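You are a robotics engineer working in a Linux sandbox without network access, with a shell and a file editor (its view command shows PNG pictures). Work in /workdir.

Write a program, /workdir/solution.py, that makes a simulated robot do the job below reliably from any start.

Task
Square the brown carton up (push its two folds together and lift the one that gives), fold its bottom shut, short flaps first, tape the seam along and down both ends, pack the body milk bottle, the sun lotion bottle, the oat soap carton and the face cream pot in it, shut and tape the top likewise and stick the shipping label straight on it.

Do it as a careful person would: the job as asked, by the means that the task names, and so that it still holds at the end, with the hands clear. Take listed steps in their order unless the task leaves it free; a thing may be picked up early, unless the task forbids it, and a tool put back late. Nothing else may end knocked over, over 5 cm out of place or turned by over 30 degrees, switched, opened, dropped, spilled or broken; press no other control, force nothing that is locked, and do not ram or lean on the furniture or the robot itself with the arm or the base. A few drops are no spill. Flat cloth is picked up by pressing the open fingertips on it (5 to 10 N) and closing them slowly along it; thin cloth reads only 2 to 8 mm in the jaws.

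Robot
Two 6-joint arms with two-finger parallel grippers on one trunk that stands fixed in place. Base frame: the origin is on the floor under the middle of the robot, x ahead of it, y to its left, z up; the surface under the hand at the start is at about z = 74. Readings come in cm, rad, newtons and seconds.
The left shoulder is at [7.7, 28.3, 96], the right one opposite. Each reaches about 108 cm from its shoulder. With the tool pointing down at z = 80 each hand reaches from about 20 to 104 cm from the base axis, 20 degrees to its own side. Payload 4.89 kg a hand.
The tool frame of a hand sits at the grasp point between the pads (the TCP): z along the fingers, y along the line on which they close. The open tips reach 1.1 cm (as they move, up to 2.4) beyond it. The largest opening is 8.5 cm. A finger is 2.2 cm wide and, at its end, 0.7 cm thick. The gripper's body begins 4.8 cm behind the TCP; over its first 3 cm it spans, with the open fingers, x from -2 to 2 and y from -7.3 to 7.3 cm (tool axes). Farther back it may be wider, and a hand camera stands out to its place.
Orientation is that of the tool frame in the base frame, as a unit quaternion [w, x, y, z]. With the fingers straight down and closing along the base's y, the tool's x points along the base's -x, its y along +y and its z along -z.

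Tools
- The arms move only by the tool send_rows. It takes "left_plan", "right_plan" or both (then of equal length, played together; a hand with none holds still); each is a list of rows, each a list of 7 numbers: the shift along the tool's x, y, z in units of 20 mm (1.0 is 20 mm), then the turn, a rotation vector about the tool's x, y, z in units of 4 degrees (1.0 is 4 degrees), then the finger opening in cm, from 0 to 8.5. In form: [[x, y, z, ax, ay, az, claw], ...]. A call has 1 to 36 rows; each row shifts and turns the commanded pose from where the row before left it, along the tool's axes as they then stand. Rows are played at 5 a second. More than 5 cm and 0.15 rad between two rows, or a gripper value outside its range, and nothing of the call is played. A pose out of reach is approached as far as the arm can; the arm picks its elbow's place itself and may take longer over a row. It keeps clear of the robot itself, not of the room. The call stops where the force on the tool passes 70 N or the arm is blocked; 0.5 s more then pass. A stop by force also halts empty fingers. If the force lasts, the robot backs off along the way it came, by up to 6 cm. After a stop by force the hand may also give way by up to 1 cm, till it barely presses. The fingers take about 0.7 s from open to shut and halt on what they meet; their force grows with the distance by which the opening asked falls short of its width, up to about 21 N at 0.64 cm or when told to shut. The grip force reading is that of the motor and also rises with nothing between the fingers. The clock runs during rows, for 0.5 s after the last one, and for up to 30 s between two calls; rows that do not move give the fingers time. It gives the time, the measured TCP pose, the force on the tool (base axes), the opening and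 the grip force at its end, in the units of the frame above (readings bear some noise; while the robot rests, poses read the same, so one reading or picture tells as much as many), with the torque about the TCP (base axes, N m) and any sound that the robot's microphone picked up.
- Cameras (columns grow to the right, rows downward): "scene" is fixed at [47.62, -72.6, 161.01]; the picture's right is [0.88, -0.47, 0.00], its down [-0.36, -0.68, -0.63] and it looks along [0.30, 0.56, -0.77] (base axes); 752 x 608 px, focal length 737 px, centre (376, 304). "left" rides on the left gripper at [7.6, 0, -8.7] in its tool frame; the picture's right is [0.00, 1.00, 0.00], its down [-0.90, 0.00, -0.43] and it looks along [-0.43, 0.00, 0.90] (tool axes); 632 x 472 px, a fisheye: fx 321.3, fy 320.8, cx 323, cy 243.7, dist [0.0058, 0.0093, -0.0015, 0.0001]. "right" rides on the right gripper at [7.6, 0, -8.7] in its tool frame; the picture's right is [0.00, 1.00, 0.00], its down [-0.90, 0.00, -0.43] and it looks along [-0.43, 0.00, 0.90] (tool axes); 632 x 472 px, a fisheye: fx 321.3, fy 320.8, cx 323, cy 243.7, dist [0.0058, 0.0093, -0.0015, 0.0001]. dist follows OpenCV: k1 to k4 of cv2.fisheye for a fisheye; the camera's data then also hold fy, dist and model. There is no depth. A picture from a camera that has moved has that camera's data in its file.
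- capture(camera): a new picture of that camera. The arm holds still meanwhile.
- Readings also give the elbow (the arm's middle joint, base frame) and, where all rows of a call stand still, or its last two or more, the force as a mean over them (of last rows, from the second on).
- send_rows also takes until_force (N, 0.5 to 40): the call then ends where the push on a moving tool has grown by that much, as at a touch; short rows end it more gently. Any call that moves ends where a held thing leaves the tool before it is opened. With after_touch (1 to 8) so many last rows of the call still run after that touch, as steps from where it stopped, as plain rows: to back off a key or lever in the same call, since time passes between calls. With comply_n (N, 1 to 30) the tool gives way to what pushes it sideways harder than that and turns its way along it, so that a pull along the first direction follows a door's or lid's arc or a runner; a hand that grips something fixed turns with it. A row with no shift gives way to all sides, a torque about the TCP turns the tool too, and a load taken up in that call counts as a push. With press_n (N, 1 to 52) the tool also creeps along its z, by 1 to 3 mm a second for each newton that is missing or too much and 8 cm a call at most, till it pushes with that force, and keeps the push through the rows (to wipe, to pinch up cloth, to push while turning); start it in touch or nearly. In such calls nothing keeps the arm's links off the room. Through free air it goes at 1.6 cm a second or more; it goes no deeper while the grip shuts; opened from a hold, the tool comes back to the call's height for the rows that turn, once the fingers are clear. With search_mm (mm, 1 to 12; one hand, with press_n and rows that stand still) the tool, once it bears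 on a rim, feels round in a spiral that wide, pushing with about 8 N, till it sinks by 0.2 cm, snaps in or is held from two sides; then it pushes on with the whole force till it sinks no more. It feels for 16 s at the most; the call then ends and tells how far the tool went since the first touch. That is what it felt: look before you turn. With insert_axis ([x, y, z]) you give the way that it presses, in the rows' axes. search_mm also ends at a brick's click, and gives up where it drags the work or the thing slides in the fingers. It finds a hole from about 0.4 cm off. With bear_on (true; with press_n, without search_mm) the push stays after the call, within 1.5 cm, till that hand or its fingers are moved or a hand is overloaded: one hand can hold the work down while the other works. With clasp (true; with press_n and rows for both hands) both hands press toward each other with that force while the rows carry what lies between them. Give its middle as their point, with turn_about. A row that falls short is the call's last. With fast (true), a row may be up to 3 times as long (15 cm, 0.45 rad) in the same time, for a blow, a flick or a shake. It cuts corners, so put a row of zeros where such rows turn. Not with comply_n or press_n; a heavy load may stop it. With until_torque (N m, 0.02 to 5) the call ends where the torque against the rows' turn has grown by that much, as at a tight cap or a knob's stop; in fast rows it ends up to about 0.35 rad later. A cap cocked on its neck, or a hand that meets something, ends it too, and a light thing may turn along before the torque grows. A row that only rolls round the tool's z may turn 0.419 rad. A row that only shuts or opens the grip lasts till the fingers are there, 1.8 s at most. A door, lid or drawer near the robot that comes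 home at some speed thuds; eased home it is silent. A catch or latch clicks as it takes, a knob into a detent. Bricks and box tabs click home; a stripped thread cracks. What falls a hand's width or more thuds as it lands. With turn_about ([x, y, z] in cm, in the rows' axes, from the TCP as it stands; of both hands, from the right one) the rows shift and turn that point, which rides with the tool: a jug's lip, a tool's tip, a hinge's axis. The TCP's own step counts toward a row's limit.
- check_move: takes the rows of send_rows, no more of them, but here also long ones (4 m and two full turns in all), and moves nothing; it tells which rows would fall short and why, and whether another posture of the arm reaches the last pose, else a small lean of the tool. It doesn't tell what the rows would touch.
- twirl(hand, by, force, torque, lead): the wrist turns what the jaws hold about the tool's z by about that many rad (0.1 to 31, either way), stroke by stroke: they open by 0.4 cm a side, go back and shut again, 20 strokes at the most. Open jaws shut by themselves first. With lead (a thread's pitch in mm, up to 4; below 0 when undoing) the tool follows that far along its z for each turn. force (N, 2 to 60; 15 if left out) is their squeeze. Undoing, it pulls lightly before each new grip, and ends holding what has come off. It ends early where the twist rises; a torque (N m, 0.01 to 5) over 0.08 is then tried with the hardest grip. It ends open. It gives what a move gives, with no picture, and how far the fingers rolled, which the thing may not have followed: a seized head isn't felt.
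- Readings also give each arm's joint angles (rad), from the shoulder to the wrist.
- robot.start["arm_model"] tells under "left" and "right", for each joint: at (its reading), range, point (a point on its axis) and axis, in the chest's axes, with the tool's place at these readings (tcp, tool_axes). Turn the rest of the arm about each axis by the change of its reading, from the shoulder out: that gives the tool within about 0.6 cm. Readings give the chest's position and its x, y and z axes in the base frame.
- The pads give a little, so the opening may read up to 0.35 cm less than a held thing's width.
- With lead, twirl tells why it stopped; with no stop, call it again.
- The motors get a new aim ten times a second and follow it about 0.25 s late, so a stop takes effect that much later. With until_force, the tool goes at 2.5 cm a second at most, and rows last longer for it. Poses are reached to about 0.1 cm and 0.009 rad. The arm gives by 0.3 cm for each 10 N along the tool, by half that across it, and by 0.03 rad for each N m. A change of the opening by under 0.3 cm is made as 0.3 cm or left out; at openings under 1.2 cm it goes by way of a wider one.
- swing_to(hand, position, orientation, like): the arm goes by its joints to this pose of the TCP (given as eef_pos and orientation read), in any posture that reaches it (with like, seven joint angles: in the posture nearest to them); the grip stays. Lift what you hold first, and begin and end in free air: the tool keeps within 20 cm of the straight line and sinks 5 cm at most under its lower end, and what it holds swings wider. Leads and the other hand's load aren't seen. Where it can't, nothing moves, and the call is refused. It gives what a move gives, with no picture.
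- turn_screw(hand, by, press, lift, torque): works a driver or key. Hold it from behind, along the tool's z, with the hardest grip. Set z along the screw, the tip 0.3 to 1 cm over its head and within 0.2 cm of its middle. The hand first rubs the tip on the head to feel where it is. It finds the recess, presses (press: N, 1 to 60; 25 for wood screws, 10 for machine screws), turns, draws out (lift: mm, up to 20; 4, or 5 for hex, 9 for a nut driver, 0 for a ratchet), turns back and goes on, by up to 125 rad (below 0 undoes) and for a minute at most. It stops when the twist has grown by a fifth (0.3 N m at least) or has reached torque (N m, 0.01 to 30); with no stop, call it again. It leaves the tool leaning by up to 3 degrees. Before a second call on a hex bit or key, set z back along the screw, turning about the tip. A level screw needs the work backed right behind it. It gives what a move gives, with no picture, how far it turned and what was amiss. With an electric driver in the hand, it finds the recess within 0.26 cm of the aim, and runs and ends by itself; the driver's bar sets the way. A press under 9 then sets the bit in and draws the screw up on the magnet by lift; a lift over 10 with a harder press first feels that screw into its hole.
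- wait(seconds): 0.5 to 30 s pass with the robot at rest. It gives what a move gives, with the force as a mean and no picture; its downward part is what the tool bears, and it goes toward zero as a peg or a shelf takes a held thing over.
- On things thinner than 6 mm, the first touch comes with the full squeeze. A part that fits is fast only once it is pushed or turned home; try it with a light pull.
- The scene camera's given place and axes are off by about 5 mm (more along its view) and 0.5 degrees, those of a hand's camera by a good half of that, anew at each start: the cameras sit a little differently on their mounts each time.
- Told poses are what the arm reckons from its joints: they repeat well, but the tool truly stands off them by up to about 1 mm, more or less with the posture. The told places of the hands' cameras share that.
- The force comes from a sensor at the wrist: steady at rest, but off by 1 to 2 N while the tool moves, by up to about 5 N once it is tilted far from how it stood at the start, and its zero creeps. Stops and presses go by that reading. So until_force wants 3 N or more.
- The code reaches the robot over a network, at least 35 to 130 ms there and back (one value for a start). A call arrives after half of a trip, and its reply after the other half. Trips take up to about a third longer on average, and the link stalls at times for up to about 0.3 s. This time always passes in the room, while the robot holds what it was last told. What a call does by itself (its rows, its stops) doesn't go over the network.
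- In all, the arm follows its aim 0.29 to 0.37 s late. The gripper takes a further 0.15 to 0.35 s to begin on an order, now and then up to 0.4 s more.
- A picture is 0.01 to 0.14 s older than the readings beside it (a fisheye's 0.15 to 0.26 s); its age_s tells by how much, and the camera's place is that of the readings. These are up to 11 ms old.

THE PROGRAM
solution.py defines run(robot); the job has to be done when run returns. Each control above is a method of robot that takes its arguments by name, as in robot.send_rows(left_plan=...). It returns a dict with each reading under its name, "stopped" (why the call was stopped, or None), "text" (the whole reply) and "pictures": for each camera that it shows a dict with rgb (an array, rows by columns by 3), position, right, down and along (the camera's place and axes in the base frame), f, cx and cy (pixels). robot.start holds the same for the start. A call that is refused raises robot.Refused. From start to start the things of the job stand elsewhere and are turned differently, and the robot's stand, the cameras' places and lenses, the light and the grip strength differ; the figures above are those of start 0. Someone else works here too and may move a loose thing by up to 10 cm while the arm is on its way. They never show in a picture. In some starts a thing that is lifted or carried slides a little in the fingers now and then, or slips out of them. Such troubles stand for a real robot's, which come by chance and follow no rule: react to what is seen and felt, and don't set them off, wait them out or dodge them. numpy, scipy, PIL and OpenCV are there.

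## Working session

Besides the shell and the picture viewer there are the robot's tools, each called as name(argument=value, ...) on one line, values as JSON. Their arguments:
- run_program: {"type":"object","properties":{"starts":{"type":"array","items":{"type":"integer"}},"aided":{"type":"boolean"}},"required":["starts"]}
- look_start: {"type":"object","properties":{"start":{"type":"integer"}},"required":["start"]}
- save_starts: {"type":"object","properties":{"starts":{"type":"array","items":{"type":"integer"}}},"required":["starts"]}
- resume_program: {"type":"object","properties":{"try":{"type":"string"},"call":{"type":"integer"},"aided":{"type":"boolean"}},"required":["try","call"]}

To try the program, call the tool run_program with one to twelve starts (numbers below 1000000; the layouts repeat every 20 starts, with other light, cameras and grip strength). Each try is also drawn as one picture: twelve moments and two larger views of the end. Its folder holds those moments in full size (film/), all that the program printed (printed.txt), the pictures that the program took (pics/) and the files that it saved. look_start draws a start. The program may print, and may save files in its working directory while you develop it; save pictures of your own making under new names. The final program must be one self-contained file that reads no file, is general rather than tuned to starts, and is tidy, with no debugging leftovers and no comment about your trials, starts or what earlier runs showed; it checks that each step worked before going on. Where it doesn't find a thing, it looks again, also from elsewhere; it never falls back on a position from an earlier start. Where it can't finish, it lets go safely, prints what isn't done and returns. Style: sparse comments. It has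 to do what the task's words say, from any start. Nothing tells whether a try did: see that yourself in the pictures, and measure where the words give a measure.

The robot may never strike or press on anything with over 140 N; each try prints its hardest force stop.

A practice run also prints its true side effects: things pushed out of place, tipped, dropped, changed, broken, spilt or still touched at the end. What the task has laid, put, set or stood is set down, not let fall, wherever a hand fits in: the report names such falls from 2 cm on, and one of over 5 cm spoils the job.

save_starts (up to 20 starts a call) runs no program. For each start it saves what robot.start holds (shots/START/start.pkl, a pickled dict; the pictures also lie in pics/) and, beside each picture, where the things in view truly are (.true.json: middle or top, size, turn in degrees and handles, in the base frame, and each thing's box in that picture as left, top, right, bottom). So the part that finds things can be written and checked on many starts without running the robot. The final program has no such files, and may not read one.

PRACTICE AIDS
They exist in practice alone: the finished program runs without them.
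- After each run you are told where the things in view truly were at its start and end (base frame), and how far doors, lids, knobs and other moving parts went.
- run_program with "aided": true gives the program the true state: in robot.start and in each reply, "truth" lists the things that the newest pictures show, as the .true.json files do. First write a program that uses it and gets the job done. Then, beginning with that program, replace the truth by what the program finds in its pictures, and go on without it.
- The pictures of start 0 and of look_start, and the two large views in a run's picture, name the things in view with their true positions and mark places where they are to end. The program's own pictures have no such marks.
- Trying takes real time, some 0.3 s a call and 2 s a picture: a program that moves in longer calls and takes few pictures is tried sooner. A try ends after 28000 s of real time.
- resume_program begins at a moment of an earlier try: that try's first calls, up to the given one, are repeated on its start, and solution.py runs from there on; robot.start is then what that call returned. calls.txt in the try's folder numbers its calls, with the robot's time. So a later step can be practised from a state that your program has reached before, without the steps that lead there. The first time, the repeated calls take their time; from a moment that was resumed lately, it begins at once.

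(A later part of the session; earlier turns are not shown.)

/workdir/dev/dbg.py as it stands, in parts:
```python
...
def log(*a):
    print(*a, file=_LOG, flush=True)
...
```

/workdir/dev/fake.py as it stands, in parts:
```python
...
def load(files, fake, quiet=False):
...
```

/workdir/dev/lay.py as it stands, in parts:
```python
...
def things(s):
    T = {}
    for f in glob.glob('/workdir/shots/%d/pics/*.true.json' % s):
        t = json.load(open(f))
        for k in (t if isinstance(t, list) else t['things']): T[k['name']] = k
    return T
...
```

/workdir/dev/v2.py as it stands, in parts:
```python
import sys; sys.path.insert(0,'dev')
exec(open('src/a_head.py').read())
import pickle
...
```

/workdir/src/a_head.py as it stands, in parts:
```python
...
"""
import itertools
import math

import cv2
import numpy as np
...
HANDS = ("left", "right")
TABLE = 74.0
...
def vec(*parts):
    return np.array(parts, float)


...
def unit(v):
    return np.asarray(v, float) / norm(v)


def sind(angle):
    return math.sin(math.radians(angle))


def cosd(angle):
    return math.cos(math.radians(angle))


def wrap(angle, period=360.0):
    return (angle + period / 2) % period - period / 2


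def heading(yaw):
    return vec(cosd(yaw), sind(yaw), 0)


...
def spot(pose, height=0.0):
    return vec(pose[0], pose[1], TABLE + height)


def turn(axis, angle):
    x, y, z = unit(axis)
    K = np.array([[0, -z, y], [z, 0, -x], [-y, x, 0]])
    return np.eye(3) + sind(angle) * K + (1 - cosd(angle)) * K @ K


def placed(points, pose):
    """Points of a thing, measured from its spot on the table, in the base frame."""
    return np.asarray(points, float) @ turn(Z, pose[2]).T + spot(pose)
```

View /workdir/view/a.png

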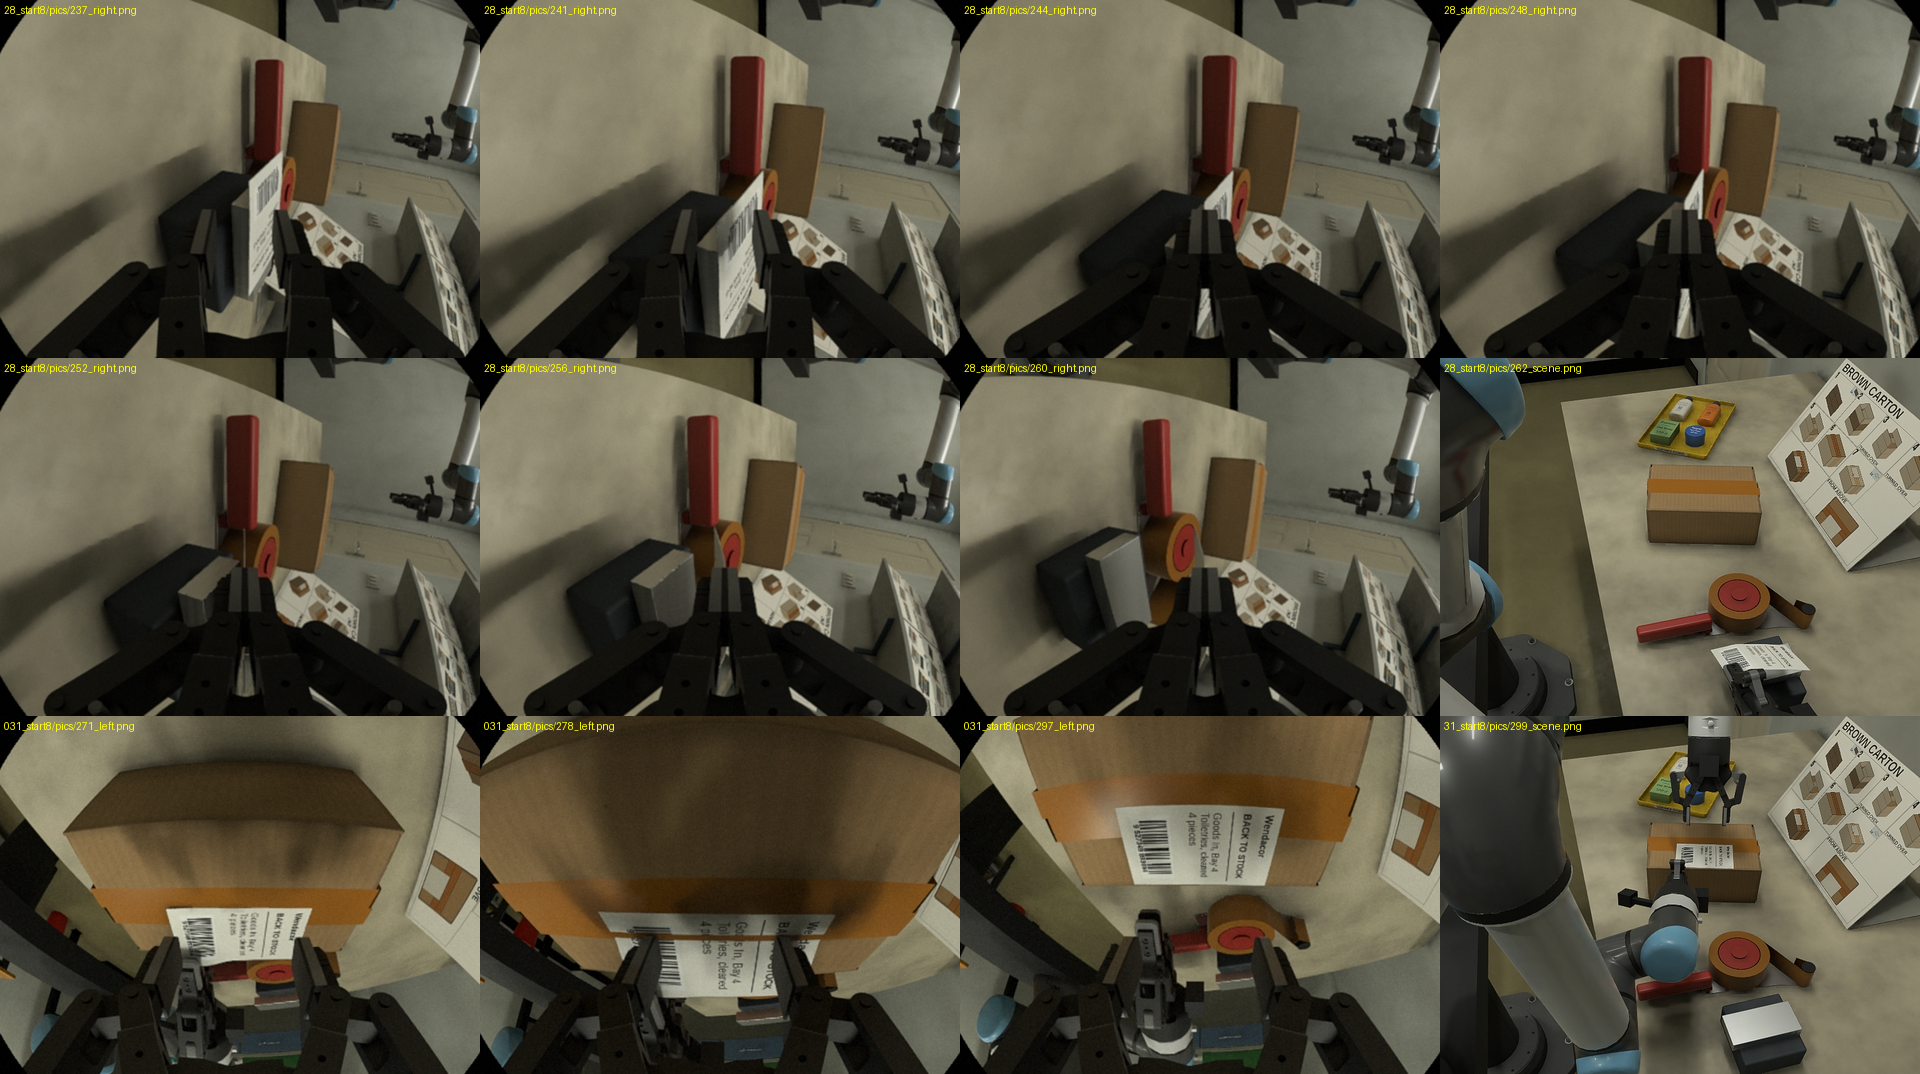

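```bash
cd /workdir; python3 - <<'E'
s=open('src/a_head.py').read()
s=s.replace("import math\n","import math\nimport re\n")
open('src/a_head.py','w').write(s)
E
cat > src/b_see.py <<'E'


# ---- Seeing: silhouettes of known shapes are fitted to the colours in the hand cameras' pictures.

COLOURS = {
    "table": [(0.0, 0.0), (0.02, -0.17)],
    "white": [(-0.05, 0.13)],
    "card": [(0.16, -0.19), (0.25, -0.35)],
    "tape": [(0.39, -0.75)],
    "yellow": [(0.11, -0.65), (0.14, -0.95)],
    "green": [(-0.23, -0.2)],
    "blue": [(-0.4, 0.59)],
    "orange": [(0.47, -0.52), (0.42, -0.25)],
    "red": [(0.9, 0.0)],
}


def likeness(tone, *names):
    """From 1 where the colour is one of the named to -1 where it is another; 0 where it is too dark to tell."""
    def distance(named):
        return np.min([np.hypot(tone[..., 1] - a, 0.6 * (tone[..., 2] - b)) for name, shades in COLOURS.items()
                       for a, b in shades if (name in names) == named], axis=0)

    dark = np.clip((-0.75 - tone[..., 0]) * 5, 0, 1) * (tone[..., 1] < 0.12) + (tone[..., 0] < -2.0)
    return (np.tanh((distance(False) - distance(True)) * 20) * (1 - np.minimum(dark, 1))).astype(np.float32)


class View:
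    """A hand camera's picture, as log brightness, redness and blueness against the table's colour."""

    def __init__(self, picture, shift=0.0, white=None):
        self.lens = picture
        self.eye = np.array(picture["position"], float) + shift
        self.axes = np.column_stack([picture[k] for k in ("right", "down", "along")])
        r, g, b = np.log(cv2.GaussianBlur(picture["rgb"].astype(np.float32), (0, 0), 0.7) + 2).transpose(2, 0, 1)
        tone = np.dstack([g, r - g, b - g])
        if white is None:
            pale = tone[(g > np.percentile(g, 60)) & (abs(r - g - 0.07) < 0.2) & (abs(b - g + 0.22) < 0.25)]
            white = np.median(pale, axis=0)
            for _ in range(6):
                white = np.median(pale[np.abs(pale - white)[:, 1:].max(axis=1) < 0.05], axis=0)
        self.white = white
        self.tone = tone - white

    def pixels(self, points):
        x, y, z = np.moveaxis((points - self.eye) @ self.axes, -1, 0)
        r = np.hypot(x, y) + 1e-9
        angle = np.arctan2(r, z)
        scale = angle * np.polyval([*self.lens["dist"][::-1], 1.0], angle ** 2) / r
        return np.stack([self.lens["cx"] + self.lens["f"] * x * scale,
                         self.lens["cy"] + self.lens["fy"] * y * scale], -1).astype(np.float32)

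    def at(self, points):
        """Colours at a grid of points in space; black outside the picture."""
        return cv2.remap(self.tone, self.pixels(points), None, cv2.INTER_LINEAR, borderValue=(-4, 0, 0))


class Patch:
    """A square window round a point, facing the camera unless told otherwise, scored by colour."""

    def __init__(self, view, centre, half, colours, cells=180, facing=None):
        self.eye, self.centre, self.half, self.fine = view.eye, centre, half, cells / (2 * half)
        self.axes = frame(centre - view.eye if facing is None else -facing, view.axes[:, 0])
        steps = np.arange(cells) / self.fine - half
        self.grid = centre + np.dstack(np.meshgrid(steps, steps)) @ self.axes[:, :2].T
        self.score = likeness(view.at(self.grid), *colours)

    def silhouette(self, solids):
        mask = np.zeros(self.score.shape, np.uint8)
        middle = (self.centre - self.eye) @ self.axes
        for points in solids:
            rays = (points - self.eye) @ self.axes
            flat = rays[:, :2] * middle[2] / np.maximum(rays[:, 2:], 1.0) - middle[:2] + self.half
            cv2.fillConvexPoly(mask, cv2.convexHull((flat * self.fine * 16).round().astype(np.int32)), 1, shift=4)
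        return mask

    def blobs(self, size, count):
        """Middles of the best matching blobs of about that width."""
        found = np.maximum(self.score, 0)
        near, round_it = (cv2.GaussianBlur(found, (0, 0), size * self.fine * k) for k in (0.3, 0.8))
        standing_out = near - 0.8 * round_it
        peaks = (standing_out == ndimage.maximum_filter(standing_out, int(size * self.fine))) & (standing_out > 0.1)
        return self.grid[peaks][np.argsort(-standing_out[peaks])[:count]]


def best_of(value, start, steps):
    """The nearest maximum of a function."""
    x = np.array(start, float)
    for scale in (1.0, 0.4):
        x = optimize.minimize(lambda p: -value(p), x, method="Nelder-Mead", options=dict(
            initial_simplex=np.vstack([x, x + np.diag(steps) * scale]), xatol=0.02, fatol=1e9, maxfev=70 * len(x))).x
    return x


def fit(patches, solids, starts, steps, doubt=lambda values: 0.0):
    """Values for which the solids' silhouettes cover the colours best, and the share of them that agrees."""
    def value(values):
        shape = solids(values)
        return sum(cv2.sumElems(p.score * p.silhouette(shape))[0] / p.fine ** 2 for p in patches) - doubt(values)

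    values = best_of(value, max(starts, key=value), steps)
    right = wrong = area = 0
    for patch in patches:
        inside = patch.silhouette(solids(values)) > 0
        ring = (ndimage.distance_transform_edt(~inside) < 0.2 * math.sqrt(inside.sum())) & ~inside
        right += (patch.score[inside] > 0.3).sum()
        wrong += (patch.score[inside] < -0.3).sum() + (patch.score[ring] > 0.3).sum()
        area += inside.sum()
    return values, right / max(right + wrong, 0.6 * area, 1)


def mount_error(view, position, axes):
    """How far a hand camera sits from its told place (tool axes), by the outline of the open fingertips."""
    outline = [((1.1, 4.9, 1.12), (1.1, 4.3, 1.12), Z), ((1.0, 4.25, 1.12), (-1.0, 4.25, 1.12), -Y),
               ((-1.1, 4.25, 1.0), (-1.1, 4.25, -1.5), -Y)]
    sides = [np.vstack([(np.linspace(a, b, 12) + out * gap) * (1, s, 1) for a, b, out in outline for s in (1, -1)])
             for gap in (0.08, -0.08)]

    def contrast(shifts):
        outer, inner = (view.at((side - shifts[:, None]) @ axes.T + position)[..., 0] for side in sides)
        return np.tanh(outer - inner).sum(axis=1)

    tried = np.array(list(itertools.product(np.linspace(-0.8, 0.8, 21), repeat=3)))
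    return best_of(lambda shift: contrast(shift[None])[0], tried[contrast(tried).argmax()], [0.06] * 3) - 0.24 * Z


def block(xs, ys, zs):
    return np.array(list(itertools.product(xs, ys, zs)), float)


def drum(radius, zs, x=0.0, y=0.0):
    return np.array([(x + radius * cosd(a), y + radius * sind(a), z) for a in range(0, 360, 15) for z in zs])


def sheet(xs, ys, z):
    """A grid of points on a level rectangle."""
    return block(np.linspace(*xs, 12), np.linspace(*ys, 12), [z]).reshape(12, 12, 3)


# The dark marks tell a thing's two ends apart. A bottle's pose is that of its body, the gun's that of its hub.
Thing = collections.namedtuple("Thing", "colours solids width marks", defaults=[None])
BOTTLE = [np.vstack([block((-4.3, 4.3), (-2.3, 2.3), (1.3, 2.1)), block((-4.5, 4.5), (-1.4, 1.4), (0.4, 3.0))])]
CAP = sheet((5.0, 6.2), (-0.6, 0.6), 2.2)
SLOTS = np.vstack([sheet((-4.0, -3.0), (6 * side, 12 * side), 0.8) for side in (1, -1)])
THINGS = {
    "flat carton": Thing(("card",), [block((-18.5, 18.5), (-12.65, 12.65), (0, 0.8))], 25.3, SLOTS),
    "tray": Thing(("yellow", "green", "blue", "orange", "white"), [block((-14.5, 14.5), (-9.5, 9.5), (0, 1.8))], 19),
    "tape gun": Thing(("red",), [drum(3.7, [5.4]), block((-18.75, -6.3), (-3.55, -1.35), (1.3, 4.5))], 7.4),
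    "label": Thing(("white",), [block((-5.7, 5.7), (-3.8, 3.8), [7.5])], 7.6, sheet((-4.6, -2.6), (-2, 2), 7.5)),
    "body milk bottle": Thing(("white",), BOTTLE, 4.6, CAP),
    "sun lotion bottle": Thing(("orange", "tape", "red"), BOTTLE, 4.6, CAP),
    "oat soap carton": Thing(("green",), [block((-4, 4), (-2.75, 2.75), (0.4, 3.4))], 5.5),
    "face cream pot": Thing(("blue",), [drum(2.7, (3.2, 4.4))], 5.4),
}


def locate(views, name, centre, half):
    """Pose of a thing that lies somewhere round the centre, or None."""
    thing = THINGS[name]
    height, reach = thing.solids[0][:, 2].max(), np.hypot(*np.vstack(thing.solids)[:, :2].T).max()
    best, best_share = None, 0.62
    for view in views:
        for seed in Patch(view, spot(centre, height), half, thing.colours, facing=Z).blobs(thing.width, 3):
            pose, share = fit([Patch(v, seed, 1.3 * reach + 2, thing.colours) for v in views],
                              lambda pose: [placed(points, pose) for points in thing.solids],
                              [(seed[0], seed[1], yaw) for yaw in range(-180, 180, 10)],
                              (thing.width / 8, thing.width / 8, 6))
            if share > best_share:
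                best, best_share = pose, share
            if best_share > 0.8:
                break
    if best is not None and thing.marks is not None:
        best = min((best, best + 180 * Z),
                   key=lambda pose: sum(view.at(placed(thing.marks, pose))[..., 0].mean() for view in views))
    return None if best is None else vec(best[0], best[1], wrap(best[2]))


def table_edge(views):
    """How far ahead the table begins."""
    xs = np.arange(30.0, 70.0, 0.25)
    steps = 0.0
    for view in views:
        tone = view.at(block(xs, np.arange(-20.0, 21.0), [TABLE]).reshape(len(xs), -1, 3))
        floor = (abs(tone[..., 1] - 0.02) < 0.07) & (tone[..., 2] < -0.09) & (tone[..., 0] > -2.0)
        table = (abs(tone[..., 1]) < 0.07) & (tone[..., 2] > -0.09) & (tone[..., 0] > -0.7)
        steps = steps + np.cumsum((floor * 1.0 - table).mean(axis=1))
    return float(xs[np.argmax(steps)])
E
rm src/c_see.py
cat >> src/a_head.py <<'E'


def frame(z, x):
    """Tool axes with the fingers along z and the camera's side toward x."""
    z = unit(z)
    y = unit(np.cross(z, x))
    return np.column_stack([np.cross(y, z), y, z])
E
sed -i 's/^import itertools/import collections\nimport itertools/' src/a_head.py
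cat > dev/v5.py <<'E'
import sys, pickle, time; sys.path.insert(0,'/workdir/dev')
from lay import things
for f in ('a_head','b_see'): exec(open('/workdir/src/%s.py'%f).read())
np.set_printoptions(precision=2, suppress=True, linewidth=200)
def rot(q): w,x,y,z=q; return Rotation.from_quat([x,y,z,w]).as_matrix()
def true_pose(name, T):
    key={'flat carton':'brown carton','tray':'yellow kit tray','tape gun':'red tape gun','label':'shipping label'}.get(name,name)
    if key not in T: return None
    t=T[key]; c=np.array(t['centre']); yaw=t['yaw']
    if name=='flat carton': c=c+7.5*heading(yaw)
    elif name=='tape gun': c=c+3.4*heading(yaw)+.7*heading(yaw+90)
    else: yaw+=90
    if 'bottle' in name: c=c-1.0*heading(yaw)
    return vec(c[0],c[1],wrap(yaw))
def start_views(s):
    st=pickle.load(open('/workdir/shots/%d/start.pkl'%s,'rb')); V={}
    for h in HANDS:
        R=rot(st[h+'_orientation']); e=mount_error(View(st['pictures'][h]),np.array(st[h+'_eef_pos']),R); V[h]=View(st['pictures'][h],R@e)
    return V
if __name__=='__main__':
  R={}; E=[]
  for s in range(20):
    V=start_views(s); T=things(s); E.append(table_edge(list(V.values())))
    for n in THINGS:
        t=true_pose(n,T)
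        if t is None: continue
        vs=list(V.values()) if n=='flat carton' else [V['right']] if n in('tape gun','label') else [V['left']]
        t0=time.time(); p=locate(vs,n,vec(68,0 if n=='flat carton' else -30 if n in('tape gun','label') else 35),35)
        if p is None: print(s,n,'none'); continue
        d=p-t; d[2]=wrap(d[2],360 if THINGS[n].marks is not None or 'gun' in n else 180)*('pot' not in n); d[:2]=turn(Z,-t[2])[:2,:2]@d[:2]
        if abs(d[:2]).max()>1 or abs(d[2])>5: print(s,n,d)
        else: R.setdefault(n,[]).append([*d,time.time()-t0])
  for n,v in R.items():
    v=np.array(v); print(n,len(v),'med',np.median(v,0),'sd',v.std(0))
  print(E)
E
python3 dev/v5.py
```

```text
0 body milk bottle [  8.81 -37.01 137.26]
1 body milk bottle [-47.25   7.2  -57.65]
2 body milk bottle [  -8.71   38.32 -127.3 ]
3 flat carton [   0.38   -0.   -179.91]
3 body milk bottle none
4 body milk bottle [   4.65  -42.24 -155.24]
4 oat soap carton [-0.22  0.33  6.57]
5 body milk bottle [-41.7  -10.18 129.15]
7 body milk bottle [-41.19 -35.87   4.73]
8 body milk bottle [ 35.03 -19.76 -57.51]
9 body milk bottle [-40.14 -15.18  31.84]
10 body milk bottle [ -4.77 -31.52 145.26]
10 sun lotion bottle [  0.7   -0.23 178.92]
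11 body milk bottle [-40.19 -10.83 -30.64]
12 body milk bottle [  8.29 -29.32  74.19]
13 body milk bottle [ 1.    0.08 -1.77]
13 face cream pot none
14 body milk bottle [-37.39  30.1  -24.78]
15 body milk bottle [ 13.65  25.16 -92.19]
17 body milk bottle [  5.9  -27.13 139.44]
18 flat carton [  0.2   -0.2  179.92]
18 body milk bottle [-27.94  28.52 -50.56]
19 body milk bottle [-41.4  -26.24  -8.28]
flat carton 17 med [0.28 0.06 0.03 0.14] sd [0.16 0.16 0.59 0.02]
tray 18 med [-0.06  0.01  0.02  0.05] sd [0.13 0.15 0.31 0.01]
tape gun 19 med [0.31 0.23 0.56 0.05] sd [0.14 0.13 1.25 0.02]
label 20 med [-0.04  0.03  0.61  0.04] sd [0.22 0.21 0.57 0.01]
sun lotion bottle 19 med [-0.02  0.01  0.09  0.04] sd [0.16 0.08 0.48 0.01]
oat soap carton 19 med [-0.12  0.06 -0.3   0.04] sd [0.27 0.14 2.19 0.01]
face cream pot 19 med [0.12 0.03 0.   0.04] sd [0.34 0.25 0.   0.01]
body milk bottle 2 med [ 0.23 -0.08 -1.03  0.1 ] sd [0.09 0.06 2.05 0.01]
[51.5, 41.75, 36.75, 46.5, 41.25, 41.5, 46.75, 41.5, 36.25, 41.5, 56.25, 46.5, 51.5, 46.75, 41.5, 46.5, 41.5, 46.5, 36.25, 36.5]
```

```bash
cd /workdir; sed -i 's/key=lambda pose: sum(view.at(placed(thing.marks, pose))/key=lambda pose: max(view.at(placed(thing.marks, pose))/' src/b_see.py
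cat > dev/v6.py <<'E'
exec(open('/workdir/dev/v5.py').read().split("if __name__")[0])
from PIL import Image
ims=[]
for s in (0,1,4,5,8,13,14,15):
    V=start_views(s); T=things(s); v=V['left']; t=true_pose('body milk bottle',T)
    g=v.at(placed(sheet((-4,3.5),(-1.9,1.9),2.8),t)).reshape(-1,3)
    print(s,'milk',np.percentile(g,[10,50,90],axis=0).T.ravel())
    t=true_pose('label',T); g=V['right'].at(placed(sheet((-5,5),(-3.5,3.5),7.5),t)).reshape(-1,3); g=g[g[:,0]>np.median(g[:,0])]
    print(s,'label',np.percentile(g,[10,50,90],axis=0).T.ravel())
    sc=likeness(v.tone,'white'); ims.append(np.hstack([v.lens['rgb'],np.dstack([((sc+1)*127).astype(np.uint8)]*3)]))
Image.fromarray(np.vstack([np.hstack(ims[i:i+2]) for i in range(0,8,2)])).resize((1700,1270)).save('view/a.png')
E
python3 dev/v6.py
```

```text
0 milk [ 0.08  0.19  0.26 -0.04 -0.03 -0.01  0.05  0.09  0.11]
0 label [ 0.42  0.43  0.44 -0.05 -0.05 -0.04  0.13  0.13  0.14]
1 milk [ 0.08  0.22  0.25 -0.04 -0.03 -0.    0.05  0.09  0.12]
1 label [ 0.28  0.31  0.39 -0.05 -0.04 -0.04  0.12  0.13  0.14]
4 milk [-0.01  0.23  0.34 -0.04 -0.03  0.02 -0.09  0.09  0.11]
4 label [ 0.39  0.41  0.44 -0.05 -0.05 -0.04  0.12  0.13  0.14]
5 milk [ 0.13  0.26  0.31 -0.04 -0.03 -0.    0.01  0.09  0.11]
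5 label [ 0.43  0.45  0.48 -0.05 -0.05 -0.05  0.12  0.13  0.14]
8 milk [ 0.    0.19  0.23 -0.04 -0.03  0.   -0.03  0.09  0.11]
8 label [ 0.35  0.4   0.42 -0.05 -0.05 -0.05  0.13  0.13  0.15]
13 milk [ 0.03  0.21  0.3  -0.05 -0.03 -0.01  0.06  0.09  0.12]
13 label [ 0.34  0.36  0.39 -0.05 -0.05 -0.04  0.12  0.13  0.13]
14 milk [ 0.14  0.32  0.41 -0.05 -0.04 -0.02  0.06  0.11  0.14]
14 label [ 0.32  0.37  0.39 -0.06 -0.05 -0.05  0.13  0.14  0.16]
15 milk [-0.02  0.23  0.34 -0.05 -0.03  0.01 -0.07  0.1   0.12]
15 label [ 0.27  0.35  0.43 -0.05 -0.05 -0.04  0.12  0.13  0.13]
```

View /workdir/view/a.png

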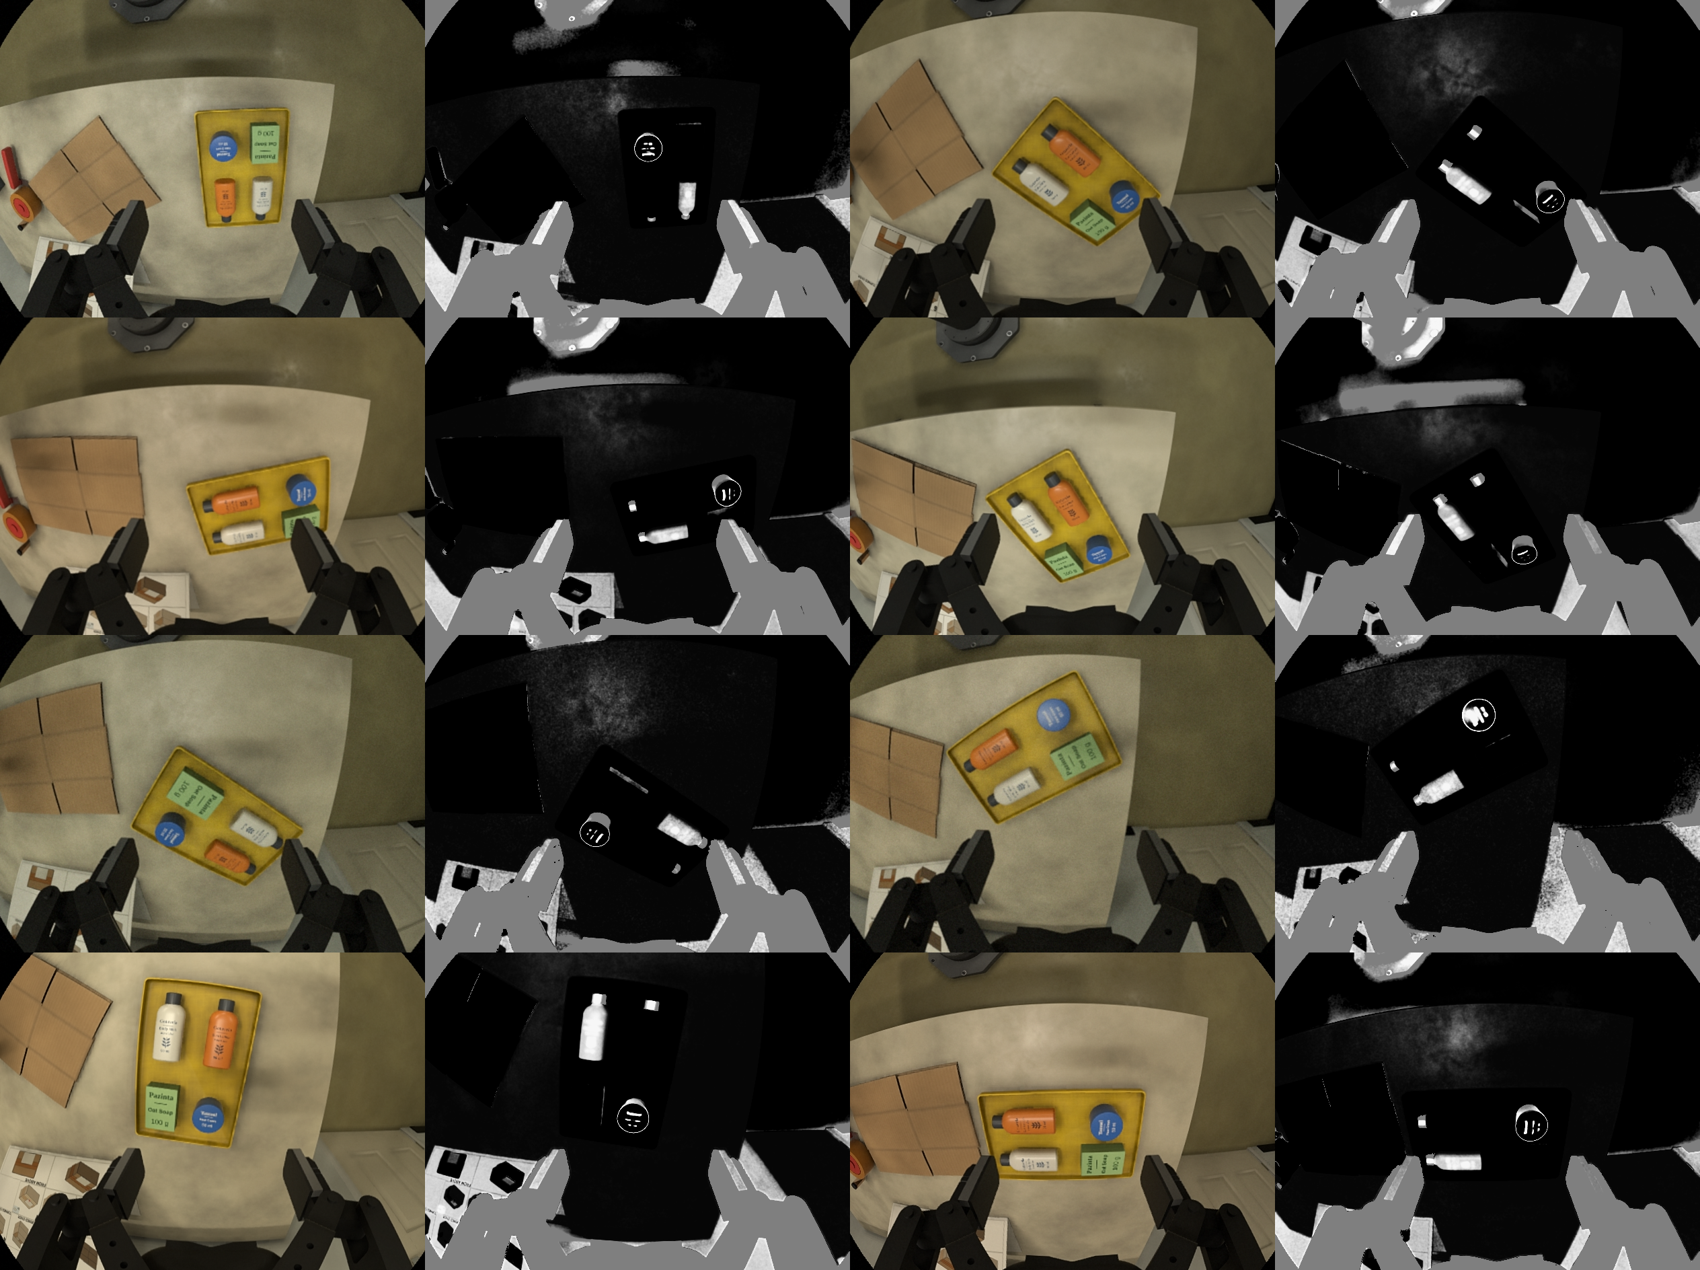

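```bash
cd /workdir; python3 - <<'E'
s=open('src/b_see.py').read()
s=s.replace('''    "white": [(-0.05, 0.13)],''','''    "white": [(-0.04, 0.11)],''')
s=s.replace('''    dark = np.clip((-0.75 - tone[..., 0]) * 5, 0, 1) * (tone[..., 1] < 0.12) + (tone[..., 0] < -2.0)
''','''    light, red, blue = np.moveaxis(tone, -1, 0)
    dark = np.clip((-0.75 + 0.35 * (blue > 0.05) - light) * 5, 0, 1) * (abs(red + 0.06) < 0.18) + (light < -2.0)
''')
s=s.replace('''            if best_share > 0.8:
                break
''','')
s=s.replace("blobs(thing.width, 3)","blobs(thing.width, 4)").replace("max(right + wrong, 0.6 * area, 1)","max(right + wrong + 0.3 * unseen, 1)")
s=s.replace("right = wrong = area = 0","right = wrong = unseen = 0").replace("        area += inside.sum()\n","        unseen += (abs(patch.score[inside]) <= 0.3).sum()\n")
s=s.replace("best, best_share = None, 0.62","best, best_share = None, 0.68")
open('src/b_see.py','w').write(s)
E
sed -i 's/^    return None if best is None else vec(best\[0\]/    globals()["SHARE"] = best_share  # DEV\n&/' src/b_see.py
sed -i 's/\[\*d,time.time()-t0\]/[*d,SHARE]/; s/print(s,n,d)/print(s,n,d,SHARE)/; s/v.std(0))/v.std(0),v[:,3].min())/' dev/v5.py; python3 dev/v5.py
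```

```text
0 tape gun none
0 body milk bottle none
1 body milk bottle [  13.41   41.16 -152.76] 0.8502493910219232
2 body milk bottle [  30.34    8.   -126.22] 0.6905015793815262
3 body milk bottle [-49.14  44.5   -1.27] 0.7344008834897847
4 body milk bottle [ 36.5   24.71 -54.83] 0.7395638629283489
4 oat soap carton none
5 body milk bottle none
7 body milk bottle [-41.38 -35.74   4.26] 0.7905043287068847
8 body milk bottle [ 24.49   0.54 -14.47] 0.7156119038777784
9 body milk bottle none
10 tape gun none
10 body milk bottle none
10 sun lotion bottle [  0.7   -0.24 179.24] 0.8730219992280973
11 body milk bottle [-40.09 -10.76 -27.43] 0.7627473691993001
12 body milk bottle [ 0.28 -0.33 -7.35] 0.6802977480448507
13 body milk bottle [49.89  5.55  3.62] 0.733351307630089
13 face cream pot none
15 body milk bottle [ 13.31  25.14 -96.73] 0.6825577955285068
17 body milk bottle none
19 body milk bottle [-37.13 -26.72 171.19] 0.7774068393034377
flat carton 19 med [0.26 0.01 0.   0.94] sd [0.16 0.16 0.56 0.02] 0.8915944112493823
tray 18 med [-0.02 -0.04  0.08  0.87] sd [0.14 0.15 0.47 0.01] 0.8546189357997476
label 20 med [-0.04  0.    0.37  0.91] sd [0.19 0.2  0.41 0.01] 0.8867607281234009
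sun lotion bottle 19 med [ 0.03  0.02 -0.02  0.92] sd [0.12 0.08 0.54 0.03] 0.8790210999654098
oat soap carton 19 med [-0.12  0.06 -0.3   0.89] sd [0.27 0.15 2.19 0.02] 0.8179502171734045
face cream pot 19 med [0.13 0.01 0.   0.83] sd [0.36 0.26 0.   0.02] 0.7601823505923068
tape gun 17 med [0.29 0.22 0.86 0.83] sd [0.14 0.13 1.12 0.04] 0.7189612619379762
body milk bottle 4 med [ 0.28  0.13 -1.45  0.75] sd [0.15 0.15 1.1  0.02] 0.7204262559326587
[51.5, 41.75, 36.75, 46.5, 41.25, 41.5, 46.75, 41.5, 36.25, 41.5, 56.25, 46.5, 51.5, 46.75, 41.5, 46.5, 41.5, 46.5, 36.25, 36.5]
```

```bash
cd /workdir; python3 - <<'E'
s=open('src/b_see.py').read()
s=s.replace("best, best_share = None, 0.68","best, best_share = None, 0.55")
s=s.replace('''"body milk bottle": Thing(("white",), BOTTLE, 4.6, CAP)''','''"body milk bottle": Thing(("white",), [BOTTLE * (1, 0.87, 1)], 4.6, CAP)''')
s=s.replace('''("orange", "tape", "red"), BOTTLE, 4.6''','''("orange", "tape", "red"), [BOTTLE], 4.6''')
s=s.replace("BOTTLE = [np.vstack([block((-4.3, 4.3), (-2.3, 2.3), (1.3, 2.1)), block((-4.5, 4.5), (-1.4, 1.4), (0.4, 3.0))])]","BOTTLE = np.vstack([block((-4.3, 4.3), (-2.3, 2.3), (1.3, 2.1)), block((-4.5, 4.5), (-1.4, 1.4), (0.4, 3.0))])")
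open('src/b_see.py','w').write(s)
s=open('dev/v5.py').read()
s=s.replace("t0=time.time(); p=locate(vs,n,vec(68,0 if n=='flat carton' else -30 if n in('tape gun','label') else 35),35)","tr=true_pose('tray',T); p=locate(vs,n,vec(68,0 if n=='flat carton' else -30 if n in('tape gun','label') else 35),35) if n in ('flat carton','tape gun','label','tray') else locate(vs,n,t if tr is None else tr,17)")
open('dev/v5.py','w').write(s)
E
python3 dev/v5.py
```

```text
0 body milk bottle [1.59 0.21 2.56] 0.7636922579079363
10 body milk bottle [2.61 0.09 4.69] 0.5875497717781878
10 sun lotion bottle [  0.62  -0.24 179.85] 0.8672842036232479
17 body milk bottle [ 1.34 -0.11 -1.45] 0.763025020450763
flat carton 19 med [0.26 0.01 0.   0.94] sd [0.16 0.16 0.56 0.02] 0.8915944112493823
tray 18 med [-0.02 -0.04  0.08  0.87] sd [0.14 0.15 0.47 0.01] 0.8546189357997476
tape gun 19 med [0.29 0.21 0.44 0.82] sd [0.15 0.19 1.35 0.07] 0.5880855397148677
label 20 med [-0.04  0.    0.37  0.91] sd [0.19 0.2  0.41 0.01] 0.8867607281234009
sun lotion bottle 19 med [0.06 0.02 0.16 0.92] sd [0.13 0.08 0.53 0.03] 0.8780435251023486
oat soap carton 20 med [-0.07  0.06 -0.42  0.89] sd [0.26 0.16 2.34 0.04] 0.7506082144731192
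face cream pot 20 med [ 0.13 -0.01  0.    0.83] sd [0.36 0.26 0.   0.06] 0.5585875348582573
body milk bottle 17 med [0.35 0.23 0.6  0.77] sd [0.23 0.22 2.13 0.06] 0.6886732465234581
[51.5, 41.75, 36.75, 46.5, 41.25, 41.5, 46.75, 41.5, 36.25, 41.5, 56.25, 46.5, 51.5, 46.75, 41.5, 46.5, 41.5, 46.5, 36.25, 36.5]
```

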